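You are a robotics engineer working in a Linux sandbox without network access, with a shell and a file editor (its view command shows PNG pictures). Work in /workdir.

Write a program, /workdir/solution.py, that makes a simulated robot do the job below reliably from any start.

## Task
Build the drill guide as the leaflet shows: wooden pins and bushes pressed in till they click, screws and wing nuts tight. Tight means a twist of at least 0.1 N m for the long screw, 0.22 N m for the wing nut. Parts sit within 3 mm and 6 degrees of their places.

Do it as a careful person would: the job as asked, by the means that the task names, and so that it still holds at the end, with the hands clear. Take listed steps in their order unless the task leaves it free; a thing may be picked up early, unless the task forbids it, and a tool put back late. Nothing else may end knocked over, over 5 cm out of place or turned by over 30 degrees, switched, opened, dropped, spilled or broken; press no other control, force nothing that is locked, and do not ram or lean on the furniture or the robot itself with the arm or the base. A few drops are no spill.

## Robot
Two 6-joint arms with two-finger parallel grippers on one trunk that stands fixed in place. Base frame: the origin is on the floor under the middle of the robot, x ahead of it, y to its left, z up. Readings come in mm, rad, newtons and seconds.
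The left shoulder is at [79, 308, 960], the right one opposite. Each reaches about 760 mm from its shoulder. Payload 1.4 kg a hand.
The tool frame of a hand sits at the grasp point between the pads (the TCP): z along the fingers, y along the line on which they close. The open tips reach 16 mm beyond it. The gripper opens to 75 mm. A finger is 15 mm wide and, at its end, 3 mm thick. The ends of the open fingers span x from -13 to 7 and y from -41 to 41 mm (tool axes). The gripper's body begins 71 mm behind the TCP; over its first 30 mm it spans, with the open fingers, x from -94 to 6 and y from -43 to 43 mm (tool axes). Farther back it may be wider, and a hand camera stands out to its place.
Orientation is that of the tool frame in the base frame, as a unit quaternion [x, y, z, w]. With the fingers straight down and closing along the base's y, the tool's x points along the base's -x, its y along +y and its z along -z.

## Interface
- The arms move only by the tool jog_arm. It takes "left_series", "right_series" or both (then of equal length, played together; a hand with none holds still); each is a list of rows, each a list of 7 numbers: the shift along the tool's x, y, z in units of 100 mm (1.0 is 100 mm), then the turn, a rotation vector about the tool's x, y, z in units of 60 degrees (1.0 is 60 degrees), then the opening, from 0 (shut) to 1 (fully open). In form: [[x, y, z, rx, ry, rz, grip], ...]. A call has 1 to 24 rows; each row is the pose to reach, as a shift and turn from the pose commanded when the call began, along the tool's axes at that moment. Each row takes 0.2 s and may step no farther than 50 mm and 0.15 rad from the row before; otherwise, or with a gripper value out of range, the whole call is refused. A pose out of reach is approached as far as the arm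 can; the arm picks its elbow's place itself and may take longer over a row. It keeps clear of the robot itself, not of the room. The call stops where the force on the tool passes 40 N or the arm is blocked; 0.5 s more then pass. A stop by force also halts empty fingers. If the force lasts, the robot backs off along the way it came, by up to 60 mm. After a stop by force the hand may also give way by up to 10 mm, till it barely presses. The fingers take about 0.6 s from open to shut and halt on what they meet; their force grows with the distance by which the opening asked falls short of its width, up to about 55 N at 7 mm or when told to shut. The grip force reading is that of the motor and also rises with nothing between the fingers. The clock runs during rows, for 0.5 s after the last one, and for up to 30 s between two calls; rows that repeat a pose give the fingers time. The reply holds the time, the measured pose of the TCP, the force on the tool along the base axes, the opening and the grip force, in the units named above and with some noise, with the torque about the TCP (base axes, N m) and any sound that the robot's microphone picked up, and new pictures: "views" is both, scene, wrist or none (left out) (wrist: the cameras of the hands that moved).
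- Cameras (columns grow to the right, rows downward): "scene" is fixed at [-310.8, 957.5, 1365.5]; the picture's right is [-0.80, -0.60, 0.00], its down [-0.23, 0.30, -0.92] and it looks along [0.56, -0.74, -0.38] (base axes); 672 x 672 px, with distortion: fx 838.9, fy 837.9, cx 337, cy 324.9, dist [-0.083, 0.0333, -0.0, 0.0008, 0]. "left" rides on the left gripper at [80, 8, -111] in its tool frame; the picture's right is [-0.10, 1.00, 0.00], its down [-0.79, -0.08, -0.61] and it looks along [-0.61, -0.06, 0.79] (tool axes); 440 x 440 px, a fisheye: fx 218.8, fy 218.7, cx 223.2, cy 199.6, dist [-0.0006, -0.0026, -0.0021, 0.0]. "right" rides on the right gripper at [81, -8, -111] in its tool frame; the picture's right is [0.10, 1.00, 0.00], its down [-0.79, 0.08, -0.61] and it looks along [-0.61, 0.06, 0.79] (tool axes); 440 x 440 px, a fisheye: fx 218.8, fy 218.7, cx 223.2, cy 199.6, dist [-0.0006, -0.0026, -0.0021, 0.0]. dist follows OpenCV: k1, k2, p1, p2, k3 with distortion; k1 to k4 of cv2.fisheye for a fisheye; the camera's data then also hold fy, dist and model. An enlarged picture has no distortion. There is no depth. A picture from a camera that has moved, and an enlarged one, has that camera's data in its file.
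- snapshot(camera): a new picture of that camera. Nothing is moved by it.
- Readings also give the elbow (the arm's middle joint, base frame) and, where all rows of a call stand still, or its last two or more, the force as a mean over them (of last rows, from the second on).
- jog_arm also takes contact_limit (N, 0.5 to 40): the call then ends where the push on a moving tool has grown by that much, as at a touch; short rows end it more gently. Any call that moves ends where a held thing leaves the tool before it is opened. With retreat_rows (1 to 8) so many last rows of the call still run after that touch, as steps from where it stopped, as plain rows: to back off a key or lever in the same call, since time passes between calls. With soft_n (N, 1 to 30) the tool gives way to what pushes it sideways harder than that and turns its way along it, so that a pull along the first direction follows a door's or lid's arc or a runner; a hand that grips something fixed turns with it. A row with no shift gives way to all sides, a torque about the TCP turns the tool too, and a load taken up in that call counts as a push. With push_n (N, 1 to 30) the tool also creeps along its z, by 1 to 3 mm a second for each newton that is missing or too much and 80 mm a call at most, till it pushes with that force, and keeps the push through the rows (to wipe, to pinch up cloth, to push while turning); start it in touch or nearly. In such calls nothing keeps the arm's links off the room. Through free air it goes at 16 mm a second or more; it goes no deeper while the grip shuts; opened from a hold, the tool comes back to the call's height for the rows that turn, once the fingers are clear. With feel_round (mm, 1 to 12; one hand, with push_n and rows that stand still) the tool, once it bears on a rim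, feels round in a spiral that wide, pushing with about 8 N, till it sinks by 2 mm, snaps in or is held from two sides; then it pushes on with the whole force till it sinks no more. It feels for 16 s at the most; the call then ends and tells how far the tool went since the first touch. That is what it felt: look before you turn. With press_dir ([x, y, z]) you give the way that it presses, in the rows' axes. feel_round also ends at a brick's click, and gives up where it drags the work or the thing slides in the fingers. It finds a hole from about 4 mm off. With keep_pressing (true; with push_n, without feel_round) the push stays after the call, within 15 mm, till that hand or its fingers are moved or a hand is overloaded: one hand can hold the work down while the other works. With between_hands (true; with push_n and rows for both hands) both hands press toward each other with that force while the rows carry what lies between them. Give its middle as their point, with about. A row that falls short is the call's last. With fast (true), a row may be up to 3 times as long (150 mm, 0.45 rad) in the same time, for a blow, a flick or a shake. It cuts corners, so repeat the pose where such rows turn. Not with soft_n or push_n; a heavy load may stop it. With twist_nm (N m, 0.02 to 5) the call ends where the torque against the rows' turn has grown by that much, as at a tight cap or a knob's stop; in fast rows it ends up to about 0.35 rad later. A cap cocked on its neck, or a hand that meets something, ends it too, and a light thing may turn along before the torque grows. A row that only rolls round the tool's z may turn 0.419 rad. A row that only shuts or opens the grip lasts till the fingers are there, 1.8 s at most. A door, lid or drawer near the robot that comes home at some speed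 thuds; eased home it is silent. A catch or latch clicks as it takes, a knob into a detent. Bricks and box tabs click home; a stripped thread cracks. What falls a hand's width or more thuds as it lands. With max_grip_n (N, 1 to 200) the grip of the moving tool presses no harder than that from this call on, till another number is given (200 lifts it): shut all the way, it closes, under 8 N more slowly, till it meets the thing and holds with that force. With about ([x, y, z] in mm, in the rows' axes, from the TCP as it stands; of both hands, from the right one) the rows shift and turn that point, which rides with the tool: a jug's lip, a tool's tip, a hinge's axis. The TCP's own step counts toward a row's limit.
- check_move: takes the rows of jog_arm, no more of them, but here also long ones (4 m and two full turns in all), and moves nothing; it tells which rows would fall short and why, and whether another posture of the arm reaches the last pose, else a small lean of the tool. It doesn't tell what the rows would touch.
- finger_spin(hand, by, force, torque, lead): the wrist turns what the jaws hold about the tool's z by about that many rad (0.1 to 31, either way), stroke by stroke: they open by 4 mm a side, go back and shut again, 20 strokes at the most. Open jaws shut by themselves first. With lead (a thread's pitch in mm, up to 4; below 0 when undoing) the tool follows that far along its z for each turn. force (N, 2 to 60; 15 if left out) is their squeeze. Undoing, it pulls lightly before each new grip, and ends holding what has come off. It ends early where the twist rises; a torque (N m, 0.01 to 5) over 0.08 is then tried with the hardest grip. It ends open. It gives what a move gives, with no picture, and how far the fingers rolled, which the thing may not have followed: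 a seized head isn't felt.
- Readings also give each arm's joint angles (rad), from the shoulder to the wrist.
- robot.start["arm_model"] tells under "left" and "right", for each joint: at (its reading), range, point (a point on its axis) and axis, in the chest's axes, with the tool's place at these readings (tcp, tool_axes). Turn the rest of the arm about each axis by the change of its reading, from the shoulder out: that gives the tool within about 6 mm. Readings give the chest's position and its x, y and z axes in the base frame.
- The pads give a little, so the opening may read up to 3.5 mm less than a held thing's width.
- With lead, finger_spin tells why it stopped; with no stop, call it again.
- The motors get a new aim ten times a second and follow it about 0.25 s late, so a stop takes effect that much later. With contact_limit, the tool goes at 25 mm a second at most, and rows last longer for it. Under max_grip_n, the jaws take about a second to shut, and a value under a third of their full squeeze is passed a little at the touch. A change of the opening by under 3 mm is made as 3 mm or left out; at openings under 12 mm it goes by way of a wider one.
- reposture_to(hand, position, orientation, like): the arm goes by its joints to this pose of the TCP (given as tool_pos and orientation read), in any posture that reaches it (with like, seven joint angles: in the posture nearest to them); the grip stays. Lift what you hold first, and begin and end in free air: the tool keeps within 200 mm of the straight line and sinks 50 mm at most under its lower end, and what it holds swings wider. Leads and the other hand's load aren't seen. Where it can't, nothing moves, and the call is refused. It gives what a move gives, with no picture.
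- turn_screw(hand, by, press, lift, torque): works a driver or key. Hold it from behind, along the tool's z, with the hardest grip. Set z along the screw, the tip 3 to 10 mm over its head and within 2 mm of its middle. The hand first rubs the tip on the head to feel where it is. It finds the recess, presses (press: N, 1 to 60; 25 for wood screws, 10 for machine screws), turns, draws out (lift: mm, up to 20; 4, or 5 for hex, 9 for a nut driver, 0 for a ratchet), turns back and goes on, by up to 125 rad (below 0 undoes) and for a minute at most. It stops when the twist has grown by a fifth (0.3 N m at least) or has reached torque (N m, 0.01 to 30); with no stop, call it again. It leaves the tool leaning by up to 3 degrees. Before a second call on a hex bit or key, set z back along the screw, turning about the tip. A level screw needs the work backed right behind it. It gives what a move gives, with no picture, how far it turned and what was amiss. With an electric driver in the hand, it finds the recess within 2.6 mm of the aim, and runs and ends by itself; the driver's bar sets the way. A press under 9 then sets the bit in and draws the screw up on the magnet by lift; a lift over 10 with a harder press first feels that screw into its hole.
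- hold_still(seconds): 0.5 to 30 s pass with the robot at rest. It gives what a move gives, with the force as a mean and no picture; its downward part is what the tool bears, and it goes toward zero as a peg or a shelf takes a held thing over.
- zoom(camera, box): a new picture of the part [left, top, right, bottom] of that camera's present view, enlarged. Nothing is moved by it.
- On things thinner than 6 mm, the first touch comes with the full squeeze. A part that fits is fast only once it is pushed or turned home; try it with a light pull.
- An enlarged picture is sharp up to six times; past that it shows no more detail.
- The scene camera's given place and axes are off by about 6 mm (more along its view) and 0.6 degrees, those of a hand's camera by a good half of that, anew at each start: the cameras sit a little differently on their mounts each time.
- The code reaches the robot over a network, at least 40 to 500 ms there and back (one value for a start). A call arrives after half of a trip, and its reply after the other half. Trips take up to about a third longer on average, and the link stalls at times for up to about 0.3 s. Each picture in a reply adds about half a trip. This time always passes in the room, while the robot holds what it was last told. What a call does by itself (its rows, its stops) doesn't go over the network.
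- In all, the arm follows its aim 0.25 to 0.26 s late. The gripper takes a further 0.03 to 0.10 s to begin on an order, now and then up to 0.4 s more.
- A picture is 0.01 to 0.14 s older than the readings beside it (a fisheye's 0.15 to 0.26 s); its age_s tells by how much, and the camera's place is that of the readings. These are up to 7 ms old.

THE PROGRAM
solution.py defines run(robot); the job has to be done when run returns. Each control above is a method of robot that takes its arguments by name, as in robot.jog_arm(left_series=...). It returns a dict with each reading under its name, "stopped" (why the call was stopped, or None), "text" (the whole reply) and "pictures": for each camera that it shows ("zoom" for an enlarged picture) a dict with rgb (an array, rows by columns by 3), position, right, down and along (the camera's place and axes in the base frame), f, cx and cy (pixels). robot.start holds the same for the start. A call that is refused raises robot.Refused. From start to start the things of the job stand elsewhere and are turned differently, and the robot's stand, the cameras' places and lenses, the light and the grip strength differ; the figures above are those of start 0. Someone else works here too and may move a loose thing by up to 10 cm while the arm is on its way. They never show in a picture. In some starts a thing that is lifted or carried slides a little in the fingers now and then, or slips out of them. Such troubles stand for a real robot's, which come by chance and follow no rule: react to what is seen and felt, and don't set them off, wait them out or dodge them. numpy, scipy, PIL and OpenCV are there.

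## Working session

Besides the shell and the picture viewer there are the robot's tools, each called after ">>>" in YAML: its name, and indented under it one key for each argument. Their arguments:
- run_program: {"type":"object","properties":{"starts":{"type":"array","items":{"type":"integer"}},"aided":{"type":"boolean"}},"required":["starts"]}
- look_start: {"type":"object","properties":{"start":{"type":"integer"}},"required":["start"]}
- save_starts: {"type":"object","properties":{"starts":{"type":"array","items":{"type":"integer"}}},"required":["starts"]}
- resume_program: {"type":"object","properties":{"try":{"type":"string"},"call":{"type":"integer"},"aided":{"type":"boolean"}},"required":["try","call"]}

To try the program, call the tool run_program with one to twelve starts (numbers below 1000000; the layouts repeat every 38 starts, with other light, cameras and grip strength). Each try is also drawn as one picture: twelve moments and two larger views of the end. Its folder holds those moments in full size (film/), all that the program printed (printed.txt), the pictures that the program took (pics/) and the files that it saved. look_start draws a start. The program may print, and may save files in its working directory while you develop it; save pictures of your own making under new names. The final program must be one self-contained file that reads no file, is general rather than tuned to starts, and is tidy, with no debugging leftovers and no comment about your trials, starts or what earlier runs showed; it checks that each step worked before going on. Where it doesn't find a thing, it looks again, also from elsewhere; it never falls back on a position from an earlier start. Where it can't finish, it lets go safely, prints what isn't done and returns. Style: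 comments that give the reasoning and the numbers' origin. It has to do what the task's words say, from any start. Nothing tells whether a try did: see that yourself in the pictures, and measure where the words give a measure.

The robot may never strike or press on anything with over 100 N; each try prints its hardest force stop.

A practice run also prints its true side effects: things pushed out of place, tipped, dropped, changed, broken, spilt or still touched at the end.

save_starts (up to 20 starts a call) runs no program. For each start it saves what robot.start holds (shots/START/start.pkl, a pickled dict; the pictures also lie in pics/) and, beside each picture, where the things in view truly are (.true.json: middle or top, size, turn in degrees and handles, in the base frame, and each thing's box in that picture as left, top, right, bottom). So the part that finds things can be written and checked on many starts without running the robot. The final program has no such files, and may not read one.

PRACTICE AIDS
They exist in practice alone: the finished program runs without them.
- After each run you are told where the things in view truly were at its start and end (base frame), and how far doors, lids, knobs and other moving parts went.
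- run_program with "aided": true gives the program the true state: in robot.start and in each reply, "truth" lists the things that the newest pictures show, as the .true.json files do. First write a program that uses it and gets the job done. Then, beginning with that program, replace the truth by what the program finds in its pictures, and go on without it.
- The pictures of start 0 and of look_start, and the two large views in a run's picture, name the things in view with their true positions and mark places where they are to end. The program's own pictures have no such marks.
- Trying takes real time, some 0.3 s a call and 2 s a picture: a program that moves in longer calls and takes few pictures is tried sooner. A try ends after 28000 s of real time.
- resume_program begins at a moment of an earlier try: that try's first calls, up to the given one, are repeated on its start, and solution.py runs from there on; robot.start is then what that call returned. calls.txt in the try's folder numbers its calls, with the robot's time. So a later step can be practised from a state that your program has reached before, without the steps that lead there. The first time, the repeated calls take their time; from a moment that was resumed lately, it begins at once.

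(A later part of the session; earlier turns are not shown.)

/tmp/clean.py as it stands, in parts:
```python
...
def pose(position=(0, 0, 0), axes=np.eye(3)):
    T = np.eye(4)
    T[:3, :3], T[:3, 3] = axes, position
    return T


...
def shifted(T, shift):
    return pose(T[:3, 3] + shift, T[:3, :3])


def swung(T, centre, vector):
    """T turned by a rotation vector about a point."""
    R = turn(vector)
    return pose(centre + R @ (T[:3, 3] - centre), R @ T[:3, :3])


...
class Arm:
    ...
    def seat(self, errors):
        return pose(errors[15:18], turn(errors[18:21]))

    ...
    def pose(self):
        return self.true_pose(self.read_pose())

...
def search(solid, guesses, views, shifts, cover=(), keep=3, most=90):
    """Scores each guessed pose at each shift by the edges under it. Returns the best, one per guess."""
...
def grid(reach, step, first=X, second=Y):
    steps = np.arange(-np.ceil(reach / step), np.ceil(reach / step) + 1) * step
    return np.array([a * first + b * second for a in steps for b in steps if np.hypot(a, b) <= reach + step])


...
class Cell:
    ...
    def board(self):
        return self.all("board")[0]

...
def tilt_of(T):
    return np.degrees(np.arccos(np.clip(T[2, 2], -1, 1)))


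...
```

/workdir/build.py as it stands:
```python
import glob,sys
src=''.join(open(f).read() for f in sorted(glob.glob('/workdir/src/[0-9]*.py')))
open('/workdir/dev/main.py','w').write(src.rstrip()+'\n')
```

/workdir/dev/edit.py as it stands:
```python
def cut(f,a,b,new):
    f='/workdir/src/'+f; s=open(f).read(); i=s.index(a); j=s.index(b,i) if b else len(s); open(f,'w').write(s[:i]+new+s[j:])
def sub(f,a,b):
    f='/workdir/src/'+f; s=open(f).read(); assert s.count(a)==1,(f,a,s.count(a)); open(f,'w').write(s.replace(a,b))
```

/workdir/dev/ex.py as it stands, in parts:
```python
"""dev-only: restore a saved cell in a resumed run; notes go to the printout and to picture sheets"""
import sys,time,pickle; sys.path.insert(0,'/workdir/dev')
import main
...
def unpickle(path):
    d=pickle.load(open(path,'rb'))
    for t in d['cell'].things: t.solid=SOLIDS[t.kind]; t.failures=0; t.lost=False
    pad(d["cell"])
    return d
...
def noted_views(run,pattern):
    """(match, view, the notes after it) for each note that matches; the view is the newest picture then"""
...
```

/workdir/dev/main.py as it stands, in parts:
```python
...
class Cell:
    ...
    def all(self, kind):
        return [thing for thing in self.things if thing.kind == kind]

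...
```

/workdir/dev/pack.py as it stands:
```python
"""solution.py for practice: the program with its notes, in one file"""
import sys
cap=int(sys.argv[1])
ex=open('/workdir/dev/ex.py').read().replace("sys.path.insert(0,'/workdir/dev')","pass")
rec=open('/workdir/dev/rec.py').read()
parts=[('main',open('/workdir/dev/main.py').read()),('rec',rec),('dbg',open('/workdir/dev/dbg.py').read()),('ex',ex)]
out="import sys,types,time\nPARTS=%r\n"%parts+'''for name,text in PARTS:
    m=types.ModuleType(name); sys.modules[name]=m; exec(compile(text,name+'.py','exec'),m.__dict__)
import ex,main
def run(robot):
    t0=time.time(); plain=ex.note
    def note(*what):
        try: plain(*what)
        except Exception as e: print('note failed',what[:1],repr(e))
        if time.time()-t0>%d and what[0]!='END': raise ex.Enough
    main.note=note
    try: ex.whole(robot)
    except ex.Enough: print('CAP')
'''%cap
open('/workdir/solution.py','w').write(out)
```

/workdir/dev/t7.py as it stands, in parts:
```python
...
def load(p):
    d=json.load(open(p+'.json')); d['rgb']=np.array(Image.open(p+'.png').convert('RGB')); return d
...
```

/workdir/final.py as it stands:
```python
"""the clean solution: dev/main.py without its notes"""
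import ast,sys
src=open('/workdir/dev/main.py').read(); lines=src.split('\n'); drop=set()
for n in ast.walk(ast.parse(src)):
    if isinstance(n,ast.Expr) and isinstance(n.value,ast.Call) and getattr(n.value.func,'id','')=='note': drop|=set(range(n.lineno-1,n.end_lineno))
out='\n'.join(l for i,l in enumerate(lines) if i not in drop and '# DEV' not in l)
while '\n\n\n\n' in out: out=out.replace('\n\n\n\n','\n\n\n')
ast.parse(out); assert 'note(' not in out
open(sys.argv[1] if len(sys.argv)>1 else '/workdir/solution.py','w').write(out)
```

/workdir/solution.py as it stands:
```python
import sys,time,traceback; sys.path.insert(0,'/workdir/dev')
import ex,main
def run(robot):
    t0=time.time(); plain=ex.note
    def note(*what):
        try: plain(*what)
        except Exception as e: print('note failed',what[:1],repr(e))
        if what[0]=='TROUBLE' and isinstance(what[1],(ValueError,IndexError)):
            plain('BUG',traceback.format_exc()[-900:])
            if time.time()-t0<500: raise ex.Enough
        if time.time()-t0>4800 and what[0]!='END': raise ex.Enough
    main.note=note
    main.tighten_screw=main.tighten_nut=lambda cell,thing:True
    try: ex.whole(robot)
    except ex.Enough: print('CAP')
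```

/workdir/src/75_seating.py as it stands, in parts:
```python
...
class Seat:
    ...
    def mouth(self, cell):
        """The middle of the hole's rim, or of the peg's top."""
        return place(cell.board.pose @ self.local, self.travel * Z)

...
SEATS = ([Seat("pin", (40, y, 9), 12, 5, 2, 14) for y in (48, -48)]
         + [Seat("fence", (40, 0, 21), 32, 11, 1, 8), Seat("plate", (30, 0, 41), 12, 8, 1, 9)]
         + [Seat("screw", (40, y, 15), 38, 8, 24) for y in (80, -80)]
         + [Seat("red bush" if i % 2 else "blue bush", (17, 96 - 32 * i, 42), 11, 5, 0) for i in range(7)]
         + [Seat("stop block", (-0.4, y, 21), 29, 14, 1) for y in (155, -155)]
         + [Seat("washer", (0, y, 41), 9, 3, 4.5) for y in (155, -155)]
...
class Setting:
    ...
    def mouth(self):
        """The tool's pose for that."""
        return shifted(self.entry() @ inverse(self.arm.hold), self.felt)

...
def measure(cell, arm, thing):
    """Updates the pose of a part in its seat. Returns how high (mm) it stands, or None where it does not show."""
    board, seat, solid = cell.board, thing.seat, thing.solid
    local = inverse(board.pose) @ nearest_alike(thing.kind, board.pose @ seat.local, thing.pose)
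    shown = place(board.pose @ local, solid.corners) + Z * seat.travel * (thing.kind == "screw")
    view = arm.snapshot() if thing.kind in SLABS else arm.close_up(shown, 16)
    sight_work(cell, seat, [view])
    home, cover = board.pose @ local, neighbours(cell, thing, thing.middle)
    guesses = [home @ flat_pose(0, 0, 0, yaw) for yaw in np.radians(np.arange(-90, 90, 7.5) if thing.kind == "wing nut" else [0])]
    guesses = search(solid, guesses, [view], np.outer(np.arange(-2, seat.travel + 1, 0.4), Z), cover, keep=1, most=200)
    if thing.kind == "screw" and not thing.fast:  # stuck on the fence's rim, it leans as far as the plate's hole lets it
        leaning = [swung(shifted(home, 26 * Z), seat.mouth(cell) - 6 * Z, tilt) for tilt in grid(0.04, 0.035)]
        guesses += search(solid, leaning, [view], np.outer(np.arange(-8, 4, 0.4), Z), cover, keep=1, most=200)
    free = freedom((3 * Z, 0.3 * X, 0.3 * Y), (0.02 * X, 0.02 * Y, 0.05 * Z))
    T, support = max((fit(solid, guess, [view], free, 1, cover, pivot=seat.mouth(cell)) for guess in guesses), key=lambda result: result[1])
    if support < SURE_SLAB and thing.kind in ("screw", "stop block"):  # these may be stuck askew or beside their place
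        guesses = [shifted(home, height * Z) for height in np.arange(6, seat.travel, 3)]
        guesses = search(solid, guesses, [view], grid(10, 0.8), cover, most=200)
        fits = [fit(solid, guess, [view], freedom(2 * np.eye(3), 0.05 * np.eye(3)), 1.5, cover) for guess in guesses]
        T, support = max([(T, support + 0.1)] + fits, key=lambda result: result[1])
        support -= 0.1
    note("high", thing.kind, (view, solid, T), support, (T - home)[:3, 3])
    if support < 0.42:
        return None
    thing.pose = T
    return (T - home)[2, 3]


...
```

```bash
cd /workdir && cat > /tmp/e2.py <<'E'
import sys; sys.path.insert(0,'/workdir/dev')
from edit import *
sub('75_seating.py','''  # stuck on the fence's rim, it leans as far as the plate's hole lets it
        leaning = [swung(shifted(home, 26 * Z), seat.mouth(cell) - 6 * Z, tilt) for tilt in grid(0.04, 0.035)]
        guesses += search(solid, leaning, [view], np.outer(np.arange(-8, 4, 0.4), Z), cover, keep=1, most=200)
''','''  # stuck on its way, it leans as far as the plate's hole lets it
        leaning = [swung(shifted(home, 26 * Z), seat.mouth(cell) - 4 * Z, tilt) for tilt in grid(0.2, 0.03)]
        guesses += search(solid, leaning, [view], np.outer(np.arange(-8, 8, 0.4), Z), cover, keep=2, most=200)
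''')
E
python /tmp/e2.py && python build.py && cat > dev/screws5.py <<'E'
import sys; sys.path.insert(0,'/workdir/dev')
from ex import *
got=[]
main.note=lambda *w:got.append(w) if w[0]=='high' else None
for s in sys.argv[1:]:
    cell,out=noted_views(f'085_start{s}',r'\[(\d+)\] high screw (\S+) \[([^\]]*)\]')
    n4=pickle.load(open(f'/workdir/runs/085_start{s}/s4.pk','rb'))['n']
    for m,get,_ in out:
        i=4 if int(m[1])<=n4 else 5
        c=unpickle(f'/workdir/runs/085_start{s}/s4.pk')['cell']; v=get(); a=c.left if v.arm.name=='left' else c.right
        t=[t for t in c.all('screw') if bool(t.seat)==(i==4)][0]; t.seat=SEATS[i]; t.fast=False; t.pose=c.board.pose@SEATS[i].local
        a.close_up=lambda *k:v; v.arm.held=None; v.arm.snapshot=lambda:v; t0=time.time()
        try: h=measure(c,a,t); w=got[-1]; print(s,m[1],'was',m[2],m[3],'now %.2f'%w[3],w[4],'tilt %.0f'%tilt_of(w[2][2]),'%.1fs'%(time.time()-t0))
        except Trouble as e: print(s,m[1],e)
E
export OMP_NUM_THREADS=1; (timeout 100 python dev/screws5.py 22 32 33 34 37 > /tmp/a.txt 2>&1 &) ; timeout 100 python dev/screws5.py 35 59 61 63 65 > /tmp/b.txt 2>&1; sleep 2; cat /tmp/b.txt /tmp/a.txt
```

```text
35 709 was 0.46  -1.  -11.6  19.4 now 0.53 [ 0.9  1.2 23.5] tilt 13 0.2s
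35 711 was 0.47 -2.  -9.3 21.9 now 0.58 [ 0.8  1.3 22.9] tilt 13 0.2s
35 713 was 0.43  -0.3 -13.8  19.5 now 0.53 [ 1.8  1.4 22.9] tilt 14 0.2s
35 895 was 0.51  4.6  0.4 12.1 now 0.90 [-0.2 -2.  23.8] tilt 11 0.3s
35 897 was 0.56  2.2  2.3 21.9 now 0.91 [-0.3 -2.1 23.1] tilt 11 0.2s
35 900 was 0.77 -1.  -0.9 20.8 now 0.89 [-0.2 -1.8 25. ] tilt 11 0.3s
35 968 was 0.88 -0.6  0.3  5.9 now 0.88 [-0.5  0.3  5.9] tilt 1 0.3s
59 413 was 0.80 -0.6 -0.4  5.8 now 0.80 [-0.4 -0.6  5.7] tilt 2 0.3s
59 493 was 0.73 -0.1  0.1  7.4 now 0.40 [-0.3 -0.1  5.3] tilt 1 0.3s
61 386 was 0.80 -0.5  0.1  5.5 now 0.80 [-0.4 -0.   5.5] tilt 0 0.3s
61 571 was 0.53 0.  0.  5.9 now 0.87 [-0.1 -0.1  4.1] tilt 1 0.4s
63 634 was 0.79 -0.6 -0.1  5.3 now 0.79 [-0.4 -0.2  5.3] tilt 1 0.3s
63 715 was 0.78 -0.8 -0.1  4.9 now 0.81 [-0.8  0.   5. ] tilt 2 0.2s
65 468 was 0.84 -0.2  0.2  5.5 now 0.81 [-0.1  0.6  5.4] tilt 0 0.3s
65 523 was 0.81 -0.5  0.5  5.5 now 0.81 [-0.6  0.7  5.5] tilt 0 0.3s
22 404 was 0.80 -0.1  0.5  5.9 now 0.81 [-0.1  0.5  5.9] tilt 1 0.2s
22 451 was 0.80 -0.4 -0.1  6.1 now 0.80 [-0.4 -0.1  6. ] tilt 1 0.2s
32 404 was 0.83 -0.1  0.   4.9 now 0.83 [-0.1  0.   4.9] tilt 1 0.2s
32 463 was 0.76 -0.4 -0.3  6.1 now 0.76 [-0.4 -0.3  6.1] tilt 2 0.2s
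33 608 was 0.78 -0.6  0.4  5.2 now 0.79 [-0.8  0.5  5.2] tilt 0 0.3s
33 731 was 0.44  5.7 10.9 11.5 now 0.89 [ 0.5 -1.5 24.4] tilt 14 0.3s
33 733 was 0.42  1.7  7.1 16.  now 0.83 [ 0.5 -1.7 24.3] tilt 14 0.3s
33 736 was 0.63 -1.6  8.1 24.5 now 0.88 [ 0.7 -1.5 26.4] tilt 14 0.3s
33 738 was 0.40 -1.2 10.2 20.1 now 0.87 [ 1.1 -1.7 25.4] tilt 15 0.3s
33 748 was 0.41 -0.5  9.5 19.7 now 0.86 [ 0.6 -1.4 25.1] tilt 14 0.3s
33 787 was 0.70 -3.2 -0.8  7.1 now 0.50 [ 1.9  0.1 17.3] tilt 13 0.3s
33 789 was 0.70 -2.9 -0.4  7.1 now 0.70 [-2.1  0.   6.8] tilt 4 0.3s
34 446 was 0.82 -0.6  0.2  6.1 now 0.81 [-0.7  0.3  6. ] tilt 2 0.2s
34 527 was 0.83 -0.3 -0.1  6.2 now 0.50 [-1.3 -1.8 10.5] tilt 5 0.3s
37 562 was 0.85 -0.5  0.2  6.5 now 0.86 [-0.4  0.4  6.5] tilt 2 0.3s
```

```bash
cd /workdir && cat > dev/screws6.py <<'E'
import re,glob
rows=[]
for f in sorted(glob.glob('/workdir/runs/08[25]_start*/log.txt')):
    seq=[]
    for l in open(f):
        if 'NOTE' not in l: continue
        m=re.search(r'\] (hop|pushed) \[[^\]]*\] (\S+)',l)
        if m: seq=(seq if m[1]=='pushed' else [])+[float(m[2])]
        m=re.search(r'\[(\d+)\] high (.*?) (\S+) \[([^\]]*)\]',l)
        if m:
            if m[2]=='screw' and seq: rows.append((seq[-1],seq,f.split('/')[3],m[1],m[3],m[4].split()[-1]))
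            seq=[]
rows.sort(); print(len(rows))
for r in rows[:22]: print(r[1:])
print([r[-1] for r in rows[22:]])
E
python dev/screws6.py
```

```text
41
([11.88, 11.95, 12.04], '085_start33', '731', '0.44', '11.5')
([10.69, 12.4, 12.32], '085_start65', '523', '0.81', '5.5')
([11.64, 11.93, 12.43], '082_start28', '673', '0.85', '5.6')
([11.57, 12.35, 12.44], '082_start22', '1052', '0.72', '6.')
([11.36, 12.14, 12.49], '085_start63', '634', '0.79', '5.3')
([11.39, 12.81, 12.57], '085_start65', '468', '0.84', '5.5')
([12.25, 12.48, 12.61], '082_start29', '1011', '0.78', '6.5')
([11.88, 12.31, 12.89], '085_start35', '895', '0.51', '12.1')
([11.97, 12.89, 12.97], '085_start35', '709', '0.46', '19.4')
([11.66, 13.06, 13.71], '085_start32', '463', '0.76', '6.1')
([12.97, 13.75, 13.77], '085_start32', '404', '0.83', '4.9')
([12.3, 13.68, 13.78], '082_start21', '421', '0.79', '5.6')
([12.1, 13.67, 13.93], '082_start28', '851', '0.84', '5.9')
([13.34, 14.66], '085_start63', '715', '0.78', '4.9')
([13.01, 14.71], '082_start27', '538', '0.89', '5.4')
([14.08, 14.95], '082_start30', '700', '0.77', '5.5')
([14.59, 15.3], '085_start59', '493', '0.73', '7.4')
([11.78, 15.32], '085_start22', '404', '0.80', '5.9')
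([15.34, 15.34], '085_start33', '608', '0.78', '5.2')
([15.45, 15.45], '082_start25', '960', '0.77', '5.8')
([13.99, 15.5], '082_start21', '597', '0.75', '6.2')
([14.67, 15.51], '082_start26', '573', '0.87', '5.7')
['5.8', '6.5', '5.', '5.5', '5.3', '6.6', '5.7', '5.1', '6.1', '5.9', '5.7', '6.2', '6.1', '6.2', '6.1', '6.6', '5.9', '6.1', '4.5']
```

```bash
cd /workdir && python build.py && rm -rf /tmp/src_bak_086 && cp -r src /tmp/src_bak_086 && python final.py /workdir/clean_086.py && python dev/pack.py 11100 && python -c "
import solution; print('ok')"
```

```text
ok
```

>>> run_program:
  starts: [77,80,83,86,89,92,95,100,104,107,111,112]

```text
start 77: the program ran to its end; ended at 3346 s after 1871 calls; force stops 1, the hardest at 42 N; side effects: none; picture: runs/086_start77/film.png
truly, at the start (base frame, mm): guide fence middle [355.0, -112.0, 752.0], turned -90.0 degrees; bush plate middle [285.0, -112.0, 748.0], turned -90.0 degrees; stop block middle [263.0, -304.0, 752.0], turned 74.0 degrees; wide washer middle [375.0, -362.0, 753.0], turned -90.0 degrees; stop block middle [256.0, -367.0, 752.0], turned 109.0 degrees; wide washer middle [375.0, -422.0, 753.0], turned -90.0 degrees; index pin middle [286.0, 70.0, 762.0], turned 119.0 degrees; blue drill bush middle [235.0, 220.0, 752.0], turned -147.0 degrees; red drill bush middle [265.0, 158.0, 752.0], turned 107.0 degrees; blue drill bush middle [332.0, 207.0, 753.0], turned -84.0 degrees; red drill bush middle [465.0, 236.0, 752.0], turned 31.0 degrees; blue drill bush middle [237.0, 305.0, 752.0], turned 131.0 degrees; red drill bush middle [379.0, 158.0, 752.0], turned 106.0 degrees; blue drill bush middle [230.0, 162.0, 752.0], turned 78.0 degrees; locating pin middle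 [425.0, 288.0, 764.0], turned -90.0 degrees; long screw middle [260.0, 34.0, 746.0], turned -19.0 degrees
truly, at the end (base frame, mm): guide fence middle [508.0, -113.0, 773.0], turned -91.0 degrees; bush plate middle [499.0, -112.0, 789.0], turned -91.0 degrees; stop block middle [471.0, 44.0, 773.0], turned 85.0 degrees; wide washer middle [472.0, 44.0, 784.0], turned -137.0 degrees; stop block middle [464.0, -267.0, 773.0], turned -92.0 degrees; wide washer middle [464.0, -267.0, 784.0], turned -114.0 degrees; index pin middle [510.0, -113.0, 804.0], turned 102.0 degrees; blue drill bush middle [486.0, -80.0, 795.0], turned 146.0 degrees; red drill bush middle [484.0, -176.0, 795.0], turned 36.0 degrees; blue drill bush middle [485.0, -144.0, 795.0], turned 10.0 degrees; red drill bush middle [486.0, -112.0, 795.0], turned -13.0 degrees; blue drill bush middle [483.0, -208.0, 795.0], turned -64.0 degrees; red drill bush middle [487.0, -48.0, 795.0], turned 30.0 degrees; blue drill bush middle [488.0, -16.0, 795.0], turned -163.0 degrees; long screw middle [510.0, -32.0, 778.0], turned 26.0 degrees; wing nut middle [464.0, -266.0, 795.0], turned -158.0 degrees
[261] TROUBLE the pin is not home
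[284] TROUBLE the pin is not home
[556] TROUBLE the screw is not where it was seen
[607] TROUBLE no hand gets the screw at [633. -58. 772.] to its seat
[1871] SAY The drill guide is built.
[1871] END t=3346 cpu=358

start 80: the program ran to its end; ended at 2833 s after 1717 calls; force stops 0; side effects: none; picture: runs/086_start80/film.png
truly, at the start (base frame, mm): guide fence middle [355.0, -62.0, 752.0], turned -90.0 degrees; bush plate middle [290.0, -39.0, 748.0], turned 87.0 degrees; stop block middle [307.0, -391.0, 752.0], turned -55.0 degrees; wide washer middle [375.0, -312.0, 753.0], turned -90.0 degrees; stop block middle [407.0, -480.0, 752.0], turned 116.0 degrees; wide washer middle [375.0, -372.0, 753.0], turned -90.0 degrees; index pin middle [368.0, 383.0, 762.0], turned 88.0 degrees; blue drill bush middle [440.0, 383.0, 752.0], turned -49.0 degrees; red drill bush middle [464.0, 157.0, 752.0], turned 36.0 degrees; blue drill bush middle [258.0, 126.0, 752.0], turned -31.0 degrees; red drill bush middle [487.0, 235.0, 752.0], turned -156.0 degrees; blue drill bush middle [253.0, 183.0, 752.0], turned 10.0 degrees; red drill bush middle [297.0, 375.0, 752.0], turned 128.0 degrees; blue drill bush middle [261.0, 261.0, 752.0], turned -64.0 degrees; locating pin middle [425.0, 338.0, 764.0], turned -90.0 degrees; long screw middle [306.0, 101.0, 746.0], turned -28.0 degrees
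truly, at the end (base frame, mm): guide fence middle [513.0, -61.0, 773.0], turned -90.0 degrees; bush plate middle [503.0, -61.0, 789.0], turned -90.0 degrees; stop block middle [472.0, 94.0, 773.0], turned -90.0 degrees; wide washer middle [473.0, 94.0, 784.0], turned -69.0 degrees; stop block middle [472.0, -217.0, 773.0], turned 90.0 degrees; wide washer middle [472.0, -216.0, 784.0], turned -115.0 degrees; index pin middle [513.0, -60.0, 804.0], turned 148.0 degrees; blue drill bush middle [489.0, -157.0, 795.0], turned 159.0 degrees; red drill bush middle [490.0, 3.0, 795.0], turned -70.0 degrees; blue drill bush middle [490.0, 35.0, 795.0], turned 32.0 degrees; red drill bush middle [490.0, -61.0, 795.0], turned -156.0 degrees; blue drill bush middle [490.0, -29.0, 795.0], turned -51.0 degrees; red drill bush middle [489.0, -125.0, 795.0], turned 6.0 degrees; blue drill bush middle [490.0, -93.0, 795.0], turned -174.0 degrees; locating pin middle [512.0, -109.0, 774.0], turned -93.0 degrees; long screw middle [513.0, 19.0, 778.0], turned 52.0 degrees
[1717] SAY The drill guide is built.
[1717] END t=2833 cpu=181

start 83: the program ran to its end; ended at 3447 s after 1838 calls; force stops 0; side effects: none; picture: runs/086_start83/film.png
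truly, at the start (base frame, mm): guide fence middle [455.0, -162.0, 752.0], turned -90.0 degrees; bush plate middle [373.0, -232.0, 748.0], turned -77.0 degrees; stop block middle [524.0, -549.0, 752.0], turned -130.0 degrees; wide washer middle [475.0, -412.0, 753.0], turned -90.0 degrees; stop block middle [398.0, -577.0, 752.0], turned 132.0 degrees; wide washer middle [475.0, -472.0, 753.0], turned -90.0 degrees; index pin middle [493.0, 150.0, 762.0], turned -107.0 degrees; blue drill bush middle [374.0, 154.0, 752.0], turned 89.0 degrees; red drill bush middle [414.0, -29.0, 752.0], turned 25.0 degrees; blue drill bush middle [380.0, 17.0, 752.0], turned -76.0 degrees; red drill bush middle [331.0, 123.0, 752.0], turned -141.0 degrees; blue drill bush middle [416.0, 81.0, 752.0], turned 119.0 degrees; red drill bush middle [619.0, 47.0, 752.0], turned 179.0 degrees; blue drill bush middle [590.0, 179.0, 752.0], turned 130.0 degrees; locating pin middle [525.0, 238.0, 764.0], turned -90.0 degrees; long screw middle [385.0, 56.0, 746.0], turned 24.0 degrees
truly, at the end (base frame, mm): guide fence middle [511.0, -188.0, 773.0], turned -92.0 degrees; bush plate middle [502.0, -187.0, 789.0], turned -92.0 degrees; stop block middle [475.0, -32.0, 773.0], turned -92.0 degrees; wide washer middle [475.0, -32.0, 784.0], turned -138.0 degrees; stop block middle [466.0, -341.0, 773.0], turned 88.0 degrees; index pin middle [512.0, -188.0, 804.0], turned -155.0 degrees; blue drill bush middle [488.0, -219.0, 795.0], turned 46.0 degrees; red drill bush middle [489.0, -187.0, 795.0], turned -78.0 degrees; blue drill bush middle [492.0, -91.0, 795.0], turned -143.0 degrees; red drill bush middle [487.0, -251.0, 795.0], turned 151.0 degrees; blue drill bush middle [490.0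, -155.0, 795.0], turned 83.0 degrees; red drill bush middle [491.0, -123.0, 795.0], turned 144.0 degrees; blue drill bush middle [485.0, -283.0, 795.0], turned 124.0 degrees; wing nut middle [476.0, -32.0, 795.0], turned -137.0 degrees; long screw middle [513.0, -108.0, 778.0], turned -81.0 degrees; wing nut middle [467.0, -342.0, 795.0], turned -176.0 degrees
[1838] SAY The drill guide is built.
[1838] END t=3447 cpu=175

start 86: the program ran to its end; ended at 3752 s after 1856 calls; force stops 1, the hardest at 40 N; side effects: none; picture: runs/086_start86/film.png
truly, at the start (base frame, mm): guide fence middle [405.0, -162.0, 752.0], turned -90.0 degrees; bush plate middle [335.0, -162.0, 748.0], turned -90.0 degrees; stop block middle [385.0, -563.0, 752.0], turned -154.0 degrees; wide washer middle [425.0, -412.0, 753.0], turned -90.0 degrees; stop block middle [350.0, -383.0, 752.0], turned 123.0 degrees; wide washer middle [425.0, -472.0, 753.0], turned -90.0 degrees; index pin middle [421.0, 252.0, 762.0], turned 31.0 degrees; blue drill bush middle [289.0, 5.0, 752.0], turned 27.0 degrees; red drill bush middle [313.0, 91.0, 752.0], turned 79.0 degrees; blue drill bush middle [506.0, 125.0, 752.0], turned -43.0 degrees; red drill bush middle [412.0, 48.0, 752.0], turned 16.0 degrees; blue drill bush middle [280.0, 251.0, 752.0], turned 30.0 degrees; red drill bush middle [323.0, 133.0, 750.0], turned -75.0 degrees; blue drill bush middle [521.0, 55.0, 752.0], turned -140.0 degrees; locating pin middle [475.0, 238.0, 764.0], turned -90.0 degrees; long screw middle [536.0, 176.0, 746.0], turned 102.0 degrees
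truly, at the end (base frame, mm): guide fence middle [494.0, -185.0, 773.0], turned -92.0 degrees; bush plate middle [485.0, -184.0, 789.0], turned -92.0 degrees; stop block middle [449.0, -338.0, 773.0], turned -92.0 degrees; wide washer middle [459.0, -29.0, 784.0], turned -159.0 degrees; stop block middle [460.0, -29.0, 773.0], turned 88.0 degrees; index pin middle [495.0, -184.0, 804.0], turned 119.0 degrees; blue drill bush middle [470.0, -216.0, 795.0], turned -129.0 degrees; red drill bush middle [472.0, -184.0, 795.0], turned -16.0 degrees; blue drill bush middle [473.0, -152.0, 795.0], turned 40.0 degrees; red drill bush middle [474.0, -120.0, 795.0], turned 7.0 degrees; blue drill bush middle [468.0, -280.0, 795.0], turned -48.0 degrees; red drill bush middle [469.0, -248.0, 795.0], turned -167.0 degrees; blue drill bush middle [475.0, -88.0, 795.0], turned -177.0 degrees; wing nut middle [449.0, -339.0, 795.0], turned 180.0 degrees; wing nut middle [459.0, -29.0, 795.0], turned -155.0 degrees; guide base middle [454.0, -184.0, 767.0], turned -92.0 degrees
[376] TROUBLE the pin does not show in its seat
[380] TROUBLE the pin does not show in its seat
[1856] SAY The drill guide is built.
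[1856] END t=3752 cpu=177

start 89: the program ran to its end; ended at 3796 s after 2213 calls; force stops 0; side effects: none; picture: runs/086_start89/film.png
truly, at the start (base frame, mm): guide fence middle [555.0, -12.0, 752.0], turned -90.0 degrees; bush plate middle [485.0, -12.0, 748.0], turned -90.0 degrees; stop block middle [637.0, -374.0, 752.0], turned 11.0 degrees; wide washer middle [575.0, -262.0, 753.0], turned -90.0 degrees; stop block middle [506.0, -260.0, 752.0], turned -24.0 degrees; wide washer middle [575.0, -322.0, 753.0], turned -90.0 degrees; index pin middle [451.0, 301.0, 762.0], turned -125.0 degrees; blue drill bush middle [502.0, 430.0, 752.0], turned -27.0 degrees; red drill bush middle [484.0, 220.0, 752.0], turned 158.0 degrees; blue drill bush middle [432.0, 343.0, 752.0], turned 126.0 degrees; red drill bush middle [654.0, 382.0, 752.0], turned 76.0 degrees; blue drill bush middle [441.0, 154.0, 752.0], turned 117.0 degrees; red drill bush middle [550.0, 251.0, 752.0], turned 155.0 degrees; blue drill bush middle [533.0, 340.0, 753.0], turned -111.0 degrees; locating pin middle [625.0, 388.0, 764.0], turned -90.0 degrees; long screw middle [689.0, 347.0, 746.0], turned -20.0 degrees
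truly, at the end (base frame, mm): guide fence middle [537.0, 5.0, 773.0], turned -93.0 degrees; bush plate middle [527.0, 6.0, 789.0], turned -92.0 degrees; stop block middle [490.0, -148.0, 773.0], turned 87.0 degrees; wide washer middle [504.0, 162.0, 784.0], turned -117.0 degrees; stop block middle [503.0, 162.0, 773.0], turned -93.0 degrees; wide washer middle [490.0, -148.0, 784.0], turned -71.0 degrees; index pin middle [538.0, 6.0, 804.0], turned -157.0 degrees; blue drill bush middle [511.0, -90.0, 795.0], turned -93.0 degrees; red drill bush middle [517.0, 70.0, 795.0], turned -16.0 degrees; blue drill bush middle [518.0, 102.0, 795.0], turned 40.0 degrees; red drill bush middle [512.0, -58.0, 795.0], turned 58.0 degrees; blue drill bush middle [513.0, -26.0, 795.0], turned 86.0 degrees; red drill bush middle [514.0, 6.0, 795.0], turned -163.0 degrees; blue drill bush middle [515.0, 38.0, 795.0], turned 76.0 degrees; locating pin middle [535.0, -43.0, 773.0], turned -108.0 degrees; long screw middle [533.0, -75.0, 778.0], turned 24.0 degrees
[454] TROUBLE the red bush is not where it was seen
[778] TROUBLE the screw is not home
[831] TROUBLE the screw has slipped out of the fingers
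[1034] TROUBLE the screw is not home
[1973] TROUBLE the wing nut does not show in its seat
[2213] SAY The drill guide is built.
[2213] END t=3795 cpu=217

start 92: the program ran to its end; ended at 3536 s after 2196 calls; force stops 1, the hardest at 40 N; side effects: none; picture: runs/086_start92/film.png
truly, at the start (base frame, mm): guide fence middle [505.0, -112.0, 752.0], turned -90.0 degrees; bush plate middle [435.0, -112.0, 748.0], turned -90.0 degrees; stop block middle [551.0, -507.0, 752.0], turned -161.0 degrees; wide washer middle [525.0, -362.0, 753.0], turned -90.0 degrees; stop block middle [441.0, -277.0, 752.0], turned -149.0 degrees; wide washer middle [525.0, -422.0, 753.0], turned -90.0 degrees; index pin middle [395.0, 126.0, 762.0], turned 76.0 degrees; blue drill bush middle [413.0, 272.0, 752.0], turned 85.0 degrees; red drill bush middle [540.0, 105.0, 752.0], turned 122.0 degrees; blue drill bush middle [493.0, 158.0, 752.0], turned -38.0 degrees; red drill bush middle [519.0, 313.0, 752.0], turned 138.0 degrees; blue drill bush middle [471.0, 352.0, 740.0], turned 63.0 degrees; red drill bush middle [445.0, 50.0, 752.0], turned -112.0 degrees; blue drill bush middle [630.0, 194.0, 752.0], turned 105.0 degrees; locating pin middle [575.0, 288.0, 764.0], turned -90.0 degrees; long screw middle [404.0, 188.0, 746.0], turned 29.0 degrees
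truly, at the end (base frame, mm): guide fence middle [521.0, -109.0, 773.0], turned -91.0 degrees; bush plate middle [511.0, -108.0, 789.0], turned -91.0 degrees; stop block middle [478.0, -263.0, 773.0], turned -91.0 degrees; wide washer middle [485.0, 48.0, 784.0], turned -115.0 degrees; stop block middle [484.0, 47.0, 773.0], turned -92.0 degrees; wide washer middle [478.0, -262.0, 784.0], turned -115.0 degrees; index pin middle [522.0, -108.0, 804.0], turned 14.0 degrees; blue drill bush middle [497.0, -140.0, 795.0], turned -174.0 degrees; red drill bush middle [499.0, -44.0, 795.0], turned 16.0 degrees; blue drill bush middle [500.0, -12.0, 795.0], turned -93.0 degrees; red drill bush middle [496.0, -172.0, 795.0], turned 148.0 degrees; blue drill bush middle [496.0, -204.0, 795.0], turned 92.0 degrees; red drill bush middle [498.0, -108.0, 795.0], turned -163.0 degrees; blue drill bush middle [498.0, -76.0, 795.0], turned 44.0 degrees; locating pin middle [520.0, -156.0, 773.0], turned -97.0 degrees; long screw middle [523.0, -28.0, 778.0], turned -77.0 degrees
[376] TROUBLE the pin does not show in its seat
[485] TROUBLE the pin is not home
[507] TROUBLE the pin is not home
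[2016] TROUBLE the wing nut could not be taken
[2196] SAY The drill guide is built.
[2196] END t=3536 cpu=206

start 95: the program ran to its end; ended at 2933 s after 1784 calls; force stops 0; side effects: none; picture: runs/086_start95/film.png
truly, at the start (base frame, mm): guide fence middle [355.0, -12.0, 752.0], turned -90.0 degrees; bush plate middle [254.0, -203.0, 748.0], turned 88.0 degrees; stop block middle [405.0, -390.0, 752.0], turned 21.0 degrees; wide washer middle [375.0, -262.0, 753.0], turned -90.0 degrees; stop block middle [485.0, -408.0, 752.0], turned 44.0 degrees; wide washer middle [375.0, -322.0, 753.0], turned -90.0 degrees; index pin middle [284.0, 325.0, 762.0], turned 98.0 degrees; blue drill bush middle [432.0, 451.0, 740.0], turned 143.0 degrees; red drill bush middle [382.0, 213.0, 752.0], turned -47.0 degrees; blue drill bush middle [249.0, 138.0, 752.0], turned -104.0 degrees; red drill bush middle [240.0, 399.0, 752.0], turned -38.0 degrees; blue drill bush middle [344.0, 206.0, 752.0], turned 30.0 degrees; red drill bush middle [245.0, 184.0, 752.0], turned -117.0 degrees; blue drill bush middle [248.0, 335.0, 752.0], turned 6.0 degrees; locating pin middle [425.0, 388.0, 764.0], turned -90.0 degrees; long screw middle [236.0, 258.0, 746.0], turned 28.0 degrees
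truly, at the end (base frame, mm): guide fence middle [492.0, -15.0, 773.0], turned -91.0 degrees; bush plate middle [482.0, -14.0, 789.0], turned -91.0 degrees; stop block middle [455.0, 142.0, 773.0], turned 91.0 degrees; wide washer middle [455.0, 141.0, 784.0], turned -115.0 degrees; stop block middle [448.0, -168.0, 773.0], turned 89.0 degrees; wide washer middle [448.0, -169.0, 784.0], turned -159.0 degrees; index pin middle [493.0, -14.0, 804.0], turned 21.0 degrees; blue drill bush middle [467.0, -110.0, 795.0], turned 143.0 degrees; red drill bush middle [471.0, 50.0, 795.0], turned -85.0 degrees; blue drill bush middle [470.0, 18.0, 795.0], turned -50.0 degrees; red drill bush middle [468.0, -78.0, 795.0], turned -156.0 degrees; blue drill bush middle [472.0, 82.0, 795.0], turned 26.0 degrees; red drill bush middle [469.0, -14.0, 795.0], turned 169.0 degrees; blue drill bush middle [469.0, -46.0, 795.0], turned 34.0 degrees; locating pin middle [491.0, -62.0, 773.0], turned -92.0 degrees; long screw middle [490.0, -94.0, 778.0], turned -65.0 degrees
[234] TROUBLE the fence has slipped out of the fingers
[1784] SAY The drill guide is built.
[1784] END t=2933 cpu=158

start 100: the program ran to its end; ended at 3498 s after 2152 calls; force stops 1, the hardest at 46 N; side effects: none; picture: runs/086_start100/film.png
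truly, at the start (base frame, mm): guide fence middle [405.0, -112.0, 752.0], turned -90.0 degrees; bush plate middle [331.0, -1.0, 748.0], turned 90.0 degrees; stop block middle [498.0, -495.0, 752.0], turned 103.0 degrees; wide washer middle [425.0, -362.0, 753.0], turned -90.0 degrees; stop block middle [402.0, -532.0, 752.0], turned 74.0 degrees; wide washer middle [425.0, -422.0, 753.0], turned -90.0 degrees; index pin middle [431.0, 283.0, 762.0], turned -51.0 degrees; blue drill bush middle [536.0, 283.0, 752.0], turned -74.0 degrees; red drill bush middle [543.0, 129.0, 752.0], turned 61.0 degrees; blue drill bush middle [306.0, 289.0, 752.0], turned 67.0 degrees; red drill bush middle [314.0, 235.0, 752.0], turned -134.0 degrees; blue drill bush middle [319.0, 145.0, 752.0], turned 101.0 degrees; red drill bush middle [422.0, 375.0, 740.0], turned -127.0 degrees; blue drill bush middle [515.0, 188.0, 752.0], turned 116.0 degrees; locating pin middle [475.0, 288.0, 764.0], turned -90.0 degrees; long screw middle [552.0, 165.0, 746.0], turned 59.0 degrees
truly, at the end (base frame, mm): guide fence middle [513.0, -108.0, 773.0], turned -90.0 degrees; bush plate middle [504.0, -107.0, 789.0], turned -90.0 degrees; stop block middle [472.0, 47.0, 773.0], turned 91.0 degrees; wide washer middle [473.0, 47.0, 784.0], turned -70.0 degrees; stop block middle [474.0, -263.0, 773.0], turned -90.0 degrees; wide washer middle [475.0, -262.0, 784.0], turned -68.0 degrees; index pin middle [514.0, -107.0, 804.0], turned 123.0 degrees; blue drill bush middle [491.0, -139.0, 795.0], turned -146.0 degrees; red drill bush middle [490.0, -43.0, 795.0], turned 69.0 degrees; blue drill bush middle [491.0, -203.0, 795.0], turned -90.0 degrees; red drill bush middle [491.0, -107.0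, 795.0], turned 152.0 degrees; blue drill bush middle [490.0, -11.0, 795.0], turned -16.0 degrees; red drill bush middle [491.0, -171.0, 795.0], turned 175.0 degrees; blue drill bush middle [490.0, -75.0, 795.0], turned -20.0 degrees; long screw middle [514.0, -188.0, 778.0], turned -176.0 degrees; wing nut middle [472.0, 47.0, 795.0], turned -147.0 degrees
[418] TROUBLE no hand gets the screw at [618. 168. 747.] to its seat
[420] TROUBLE the blue bush is not where it was seen
[448] TROUBLE the blue bush is not where it was seen
[487] TROUBLE no hand gets the screw at [618. 168. 747.] to its seat
[562] TROUBLE the screw is not home
[2152] SAY The drill guide is built.
[2152] END t=3498 cpu=273

start 104: the program ran to its end; ended at 3417 s after 1885 calls; force stops 0; side effects: none; picture: runs/086_start104/film.png
truly, at the start (base frame, mm): guide fence middle [455.0, -12.0, 752.0], turned -90.0 degrees; bush plate middle [385.0, -12.0, 748.0], turned -90.0 degrees; stop block middle [614.0, -235.0, 752.0], turned 41.0 degrees; wide washer middle [475.0, -262.0, 753.0], turned -90.0 degrees; stop block middle [392.0, -183.0, 752.0], turned 33.0 degrees; wide washer middle [475.0, -322.0, 753.0], turned -90.0 degrees; index pin middle [575.0, 217.0, 762.0], turned -128.0 degrees; blue drill bush middle [598.0, 264.0, 752.0], turned -103.0 degrees; red drill bush middle [554.0, 280.0, 752.0], turned -174.0 degrees; blue drill bush middle [465.0, 407.0, 752.0], turned 103.0 degrees; red drill bush middle [483.0, 326.0, 752.0], turned 144.0 degrees; blue drill bush middle [380.0, 228.0, 752.0], turned -66.0 degrees; red drill bush middle [338.0, 192.0, 752.0], turned 75.0 degrees; blue drill bush middle [383.0, 177.0, 752.0], turned -62.0 degrees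; locating pin middle [525.0, 388.0, 764.0], turned -90.0 degrees; long screw middle [493.0, 362.0, 746.0], turned 121.0 degrees
truly, at the end (base frame, mm): guide fence middle [488.0, 1.0, 773.0], turned -92.0 degrees; bush plate middle [478.0, 1.0, 789.0], turned -92.0 degrees; stop block middle [453.0, 157.0, 773.0], turned 88.0 degrees; wide washer middle [452.0, 157.0, 784.0], turned -116.0 degrees; stop block middle [443.0, -154.0, 773.0], turned 88.0 degrees; wide washer middle [444.0, -154.0, 784.0], turned -160.0 degrees; index pin middle [489.0, 0.0, 804.0], turned -174.0 degrees; blue drill bush middle [464.0, -30.0, 795.0], turned -169.0 degrees; red drill bush middle [467.0, 65.0, 795.0], turned 164.0 degrees; blue drill bush middle [462.0, -94.0, 795.0], turned 91.0 degrees; red drill bush middle [465.0, 1.0, 795.0], turned 139.0 degrees; blue drill bush middle [466.0, 33.0, 795.0], turned -65.0 degrees; red drill bush middle [463.0, -62.0, 795.0], turned 56.0 degrees; blue drill bush middle [469.0, 97.0, 795.0], turned 39.0 degrees; locating pin middle [487.0, -48.0, 773.0], turned -122.0 degrees; long screw middle [490.0, 80.0, 778.0], turned 25.0 degrees
[1466] TROUBLE the wing nut is not where it was seen
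[1885] SAY The drill guide is built.
[1885] END t=3417 cpu=208

start 107: the program ran to its end; ended at 1432 s after 683 calls; force stops 0; side effects: jig fence on the floor; picture: runs/086_start107/film.png
truly, at the start (base frame, mm): guide fence middle [505.0, -62.0, 752.0], turned -90.0 degrees; bush plate middle [438.0, -130.0, 748.0], turned 86.0 degrees; stop block middle [511.0, -444.0, 752.0], turned 166.0 degrees; wide washer middle [525.0, -312.0, 753.0], turned -90.0 degrees; stop block middle [438.0, -433.0, 752.0], turned 179.0 degrees; wide washer middle [525.0, -372.0, 753.0], turned -90.0 degrees; index pin middle [385.0, 81.0, 762.0], turned 167.0 degrees; blue drill bush middle [539.0, 369.0, 752.0], turned 80.0 degrees; red drill bush middle [442.0, 31.0, 752.0], turned -53.0 degrees; blue drill bush middle [641.0, 363.0, 752.0], turned -58.0 degrees; red drill bush middle [407.0, 169.0, 752.0], turned 151.0 degrees; blue drill bush middle [429.0, 363.0, 752.0], turned 138.0 degrees; red drill bush middle [382.0, 305.0, 752.0], turned 17.0 degrees; blue drill bush middle [540.0, 180.0, 752.0], turned 104.0 degrees; locating pin middle [575.0, 338.0, 764.0], turned -90.0 degrees; long screw middle [422.0, 133.0, 746.0], turned -17.0 degrees
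truly, at the end (base frame, mm): guide fence middle [436.0, -51.0, 15.0], turned -113.0 degrees; bush plate middle [435.0, -35.0, 769.0], turned -90.0 degrees; stop block middle [511.0, -444.0, 752.0], turned 166.0 degrees; wide washer middle [525.0, -312.0, 753.0], turned -90.0 degrees; stop block middle [438.0, -433.0, 752.0], turned 179.0 degrees; wide washer middle [525.0, -372.0, 753.0], turned -90.0 degrees; index pin middle [591.0, -325.0, 762.0], turned 63.0 degrees; blue drill bush middle [539.0, 369.0, 752.0], turned 80.0 degrees; red drill bush middle [466.0, -350.0, 752.0], turned -90.0 degrees; blue drill bush middle [641.0, 363.0, 752.0], turned -58.0 degrees; red drill bush middle [407.0, 169.0, 752.0], turned 151.0 degrees; blue drill bush middle [429.0, 363.0, 752.0], turned 138.0 degrees; red drill bush middle [382.0, 305.0, 752.0], turned 17.0 degrees; blue drill bush middle [540.0, 180.0, 752.0], turned 104.0 degrees; locating pin middle [520.0, -98.0, 772.0], turned -102.0 degrees; long screw middle [588.0, -376.0, 746.0], turned -78.0 degrees
[507] TROUBLE the fence is not where it was seen
[531] TROUBLE the fence is not where it was seen
[550] TROUBLE the fence is not where it was seen
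[567] TROUBLE the fence is not where it was seen
[579] TROUBLE the fence is not where it was seen
[591] TROUBLE the fence is not where it was seen
[608] TROUBLE the fence is not where it was seen
[620] TROUBLE the fence is not where it was seen
[634] TROUBLE the fence is not where it was seen
[654] TROUBLE the fence is not where it was seen
[668] TROUBLE the fence is not where it was seen
[682] TROUBLE the fence is not where it was seen
[683] SAY Not done: fence, plate, screw, screw, blue bush, red bush, blue bush, red bush, blue bush, red bush, blue bush, stop block, stop block, washer, washer, wing nut, wing nut, index pin.
[683] END t=1432 cpu=187

start 111: the program ran to its end; ended at 3795 s after 2240 calls; force stops 1, the hardest at 46 N; side effects: none; picture: runs/086_start111/film.png
truly, at the start (base frame, mm): guide fence middle [455.0, 38.0, 752.0], turned -90.0 degrees; bush plate middle [385.0, 38.0, 748.0], turned -90.0 degrees; stop block middle [359.0, -347.0, 752.0], turned -140.0 degrees; wide washer middle [475.0, -212.0, 753.0], turned -90.0 degrees; stop block middle [597.0, -200.0, 752.0], turned -140.0 degrees; wide washer middle [475.0, -272.0, 753.0], turned -90.0 degrees; index pin middle [428.0, 501.0, 750.0], turned 53.0 degrees; blue drill bush middle [440.0, 301.0, 752.0], turned 11.0 degrees; red drill bush middle [559.0, 410.0, 752.0], turned 129.0 degrees; blue drill bush middle [590.0, 274.0, 752.0], turned -125.0 degrees; red drill bush middle [561.0, 446.0, 752.0], turned 166.0 degrees; blue drill bush middle [370.0, 240.0, 752.0], turned 124.0 degrees; red drill bush middle [444.0, 460.0, 752.0], turned 61.0 degrees; blue drill bush middle [368.0, 306.0, 752.0], turned 168.0 degrees; locating pin middle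 [525.0, 438.0, 764.0], turned -90.0 degrees; long screw middle [551.0, 486.0, 745.0], turned 50.0 degrees
truly, at the end (base frame, mm): guide fence middle [503.0, 31.0, 773.0], turned -93.0 degrees; bush plate middle [494.0, 31.0, 789.0], turned -92.0 degrees; stop block middle [456.0, -123.0, 773.0], turned -92.0 degrees; wide washer middle [469.0, 187.0, 784.0], turned -47.0 degrees; stop block middle [469.0, 187.0, 773.0], turned -92.0 degrees; wide washer middle [456.0, -122.0, 784.0], turned -70.0 degrees; index pin middle [504.0, 31.0, 804.0], turned 20.0 degrees; blue drill bush middle [479.0, -1.0, 795.0], turned 84.0 degrees; red drill bush middle [483.0, 95.0, 795.0], turned -99.0 degrees; blue drill bush middle [482.0, 63.0, 795.0], turned -171.0 degrees; red drill bush middle [481.0, 31.0, 795.0], turned 177.0 degrees; blue drill bush middle [485.0, 127.0, 795.0], turned 160.0 degrees; red drill bush middle [478.0, -33.0, 795.0], turned 31.0 degrees; blue drill bush middle [477.0, -65.0, 795.0], turned -174.0 degrees; locating pin middle [501.0, -17.0, 773.0], turned -84.0 degrees; long screw middle [500.0, -49.0, 778.0], turned 52.0 degrees
[151] TROUBLE the plate has slipped out of the fingers
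[403] TROUBLE the pin is not home
[614] TROUBLE the screw touches sooner than it could as it was taken
[886] TROUBLE the screw is not where it was seen
[918] TROUBLE the screw is not felt where it is seen
[1625] TROUBLE the stop block has slipped out of the fingers
[2240] SAY The drill guide is built.
[2240] END t=3795 cpu=247

start 112: the program ran to its end; ended at 1740 s after 913 calls; force stops 0; side effects: jig plate on the floor; picture: runs/086_start112/film.png
truly, at the start (base frame, mm): guide fence middle [505.0, -62.0, 752.0], turned -90.0 degrees; bush plate middle [435.0, -62.0, 748.0], turned -90.0 degrees; stop block middle [426.0, -226.0, 752.0], turned 149.0 degrees; wide washer middle [525.0, -312.0, 753.0], turned -90.0 degrees; stop block middle [459.0, -479.0, 752.0], turned 109.0 degrees; wide washer middle [525.0, -372.0, 753.0], turned -90.0 degrees; index pin middle [428.0, 401.0, 750.0], turned 53.0 degrees; blue drill bush middle [447.0, 143.0, 752.0], turned 145.0 degrees; red drill bush middle [620.0, 197.0, 752.0], turned -155.0 degrees; blue drill bush middle [639.0, 303.0, 752.0], turned -12.0 degrees; red drill bush middle [581.0, 386.0, 752.0], turned 144.0 degrees; blue drill bush middle [420.0, 287.0, 752.0], turned 169.0 degrees; red drill bush middle [515.0, 401.0, 738.0], turned -168.0 degrees; blue drill bush middle [514.0, 160.0, 752.0], turned -105.0 degrees; locating pin middle [575.0, 338.0, 764.0], turned -90.0 degrees; long screw middle [451.0, 177.0, 746.0], turned 163.0 degrees
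truly, at the end (base frame, mm): guide fence middle [520.0, -43.0, 773.0], turned -90.0 degrees; bush plate middle [241.0, -149.0, 39.0], turned 136.0 degrees; stop block middle [439.0, -326.0, 752.0], turned 90.0 degrees; wide washer middle [525.0, -312.0, 753.0], turned -90.0 degrees; stop block middle [459.0, -479.0, 752.0], turned 109.0 degrees; wide washer middle [525.0, -372.0, 753.0], turned -90.0 degrees; index pin middle [428.0, 401.0, 750.0], turned 53.0 degrees; blue drill bush middle [470.0, -401.0, 752.0], turned 117.0 degrees; red drill bush middle [620.0, 197.0, 752.0], turned -155.0 degrees; blue drill bush middle [639.0, 303.0, 752.0], turned -12.0 degrees; red drill bush middle [581.0, 386.0, 752.0], turned 144.0 degrees; blue drill bush middle [420.0, 287.0, 752.0], turned 169.0 degrees; red drill bush middle [515.0, 401.0, 738.0], turned -168.0 degrees; blue drill bush middle [441.0, 54.0, 773.0], turned 36.0 degrees; long screw middle [618.0, -324.0, 746.0], turned 104.0 degrees; wing nut middle [574.0, -430.0, 750.0], turned -154.0 degrees
[448] TROUBLE the plate is not where it was seen
[564] TROUBLE no hand gets the plate at [476. -31. 759.] to its seat
[583] TROUBLE no hand gets the plate at [476. -31. 759.] to its seat
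[619] TROUBLE no hand gets the plate at [ 479. -127.  760.] to its seat
[639] TROUBLE no hand gets the plate at [ 479. -127.  760.] to its seat
[680] TROUBLE no hand gets the plate at [ 481. -120.  749.] to its seat
[701] TROUBLE no hand gets the plate at [ 481. -120.  749.] to its seat
[833] TROUBLE no hand gets the plate at [ 478. -121.  763.] to its seat
[855] TROUBLE no hand gets the plate at [ 478. -121.  763.] to its seat
[878] TROUBLE the plate is not where it was seen
[896] TROUBLE the plate is not where it was seen
[911] TROUBLE no hand gets the plate at [ 478. -154.  762.] to its seat
[913] SAY Not done: plate, screw, screw, blue bush, red bush, blue bush, red bush, blue bush, red bush, blue bush, stop block, stop block, washer, washer, wing nut, wing nut, index pin.
[913] END t=1740 cpu=228
```

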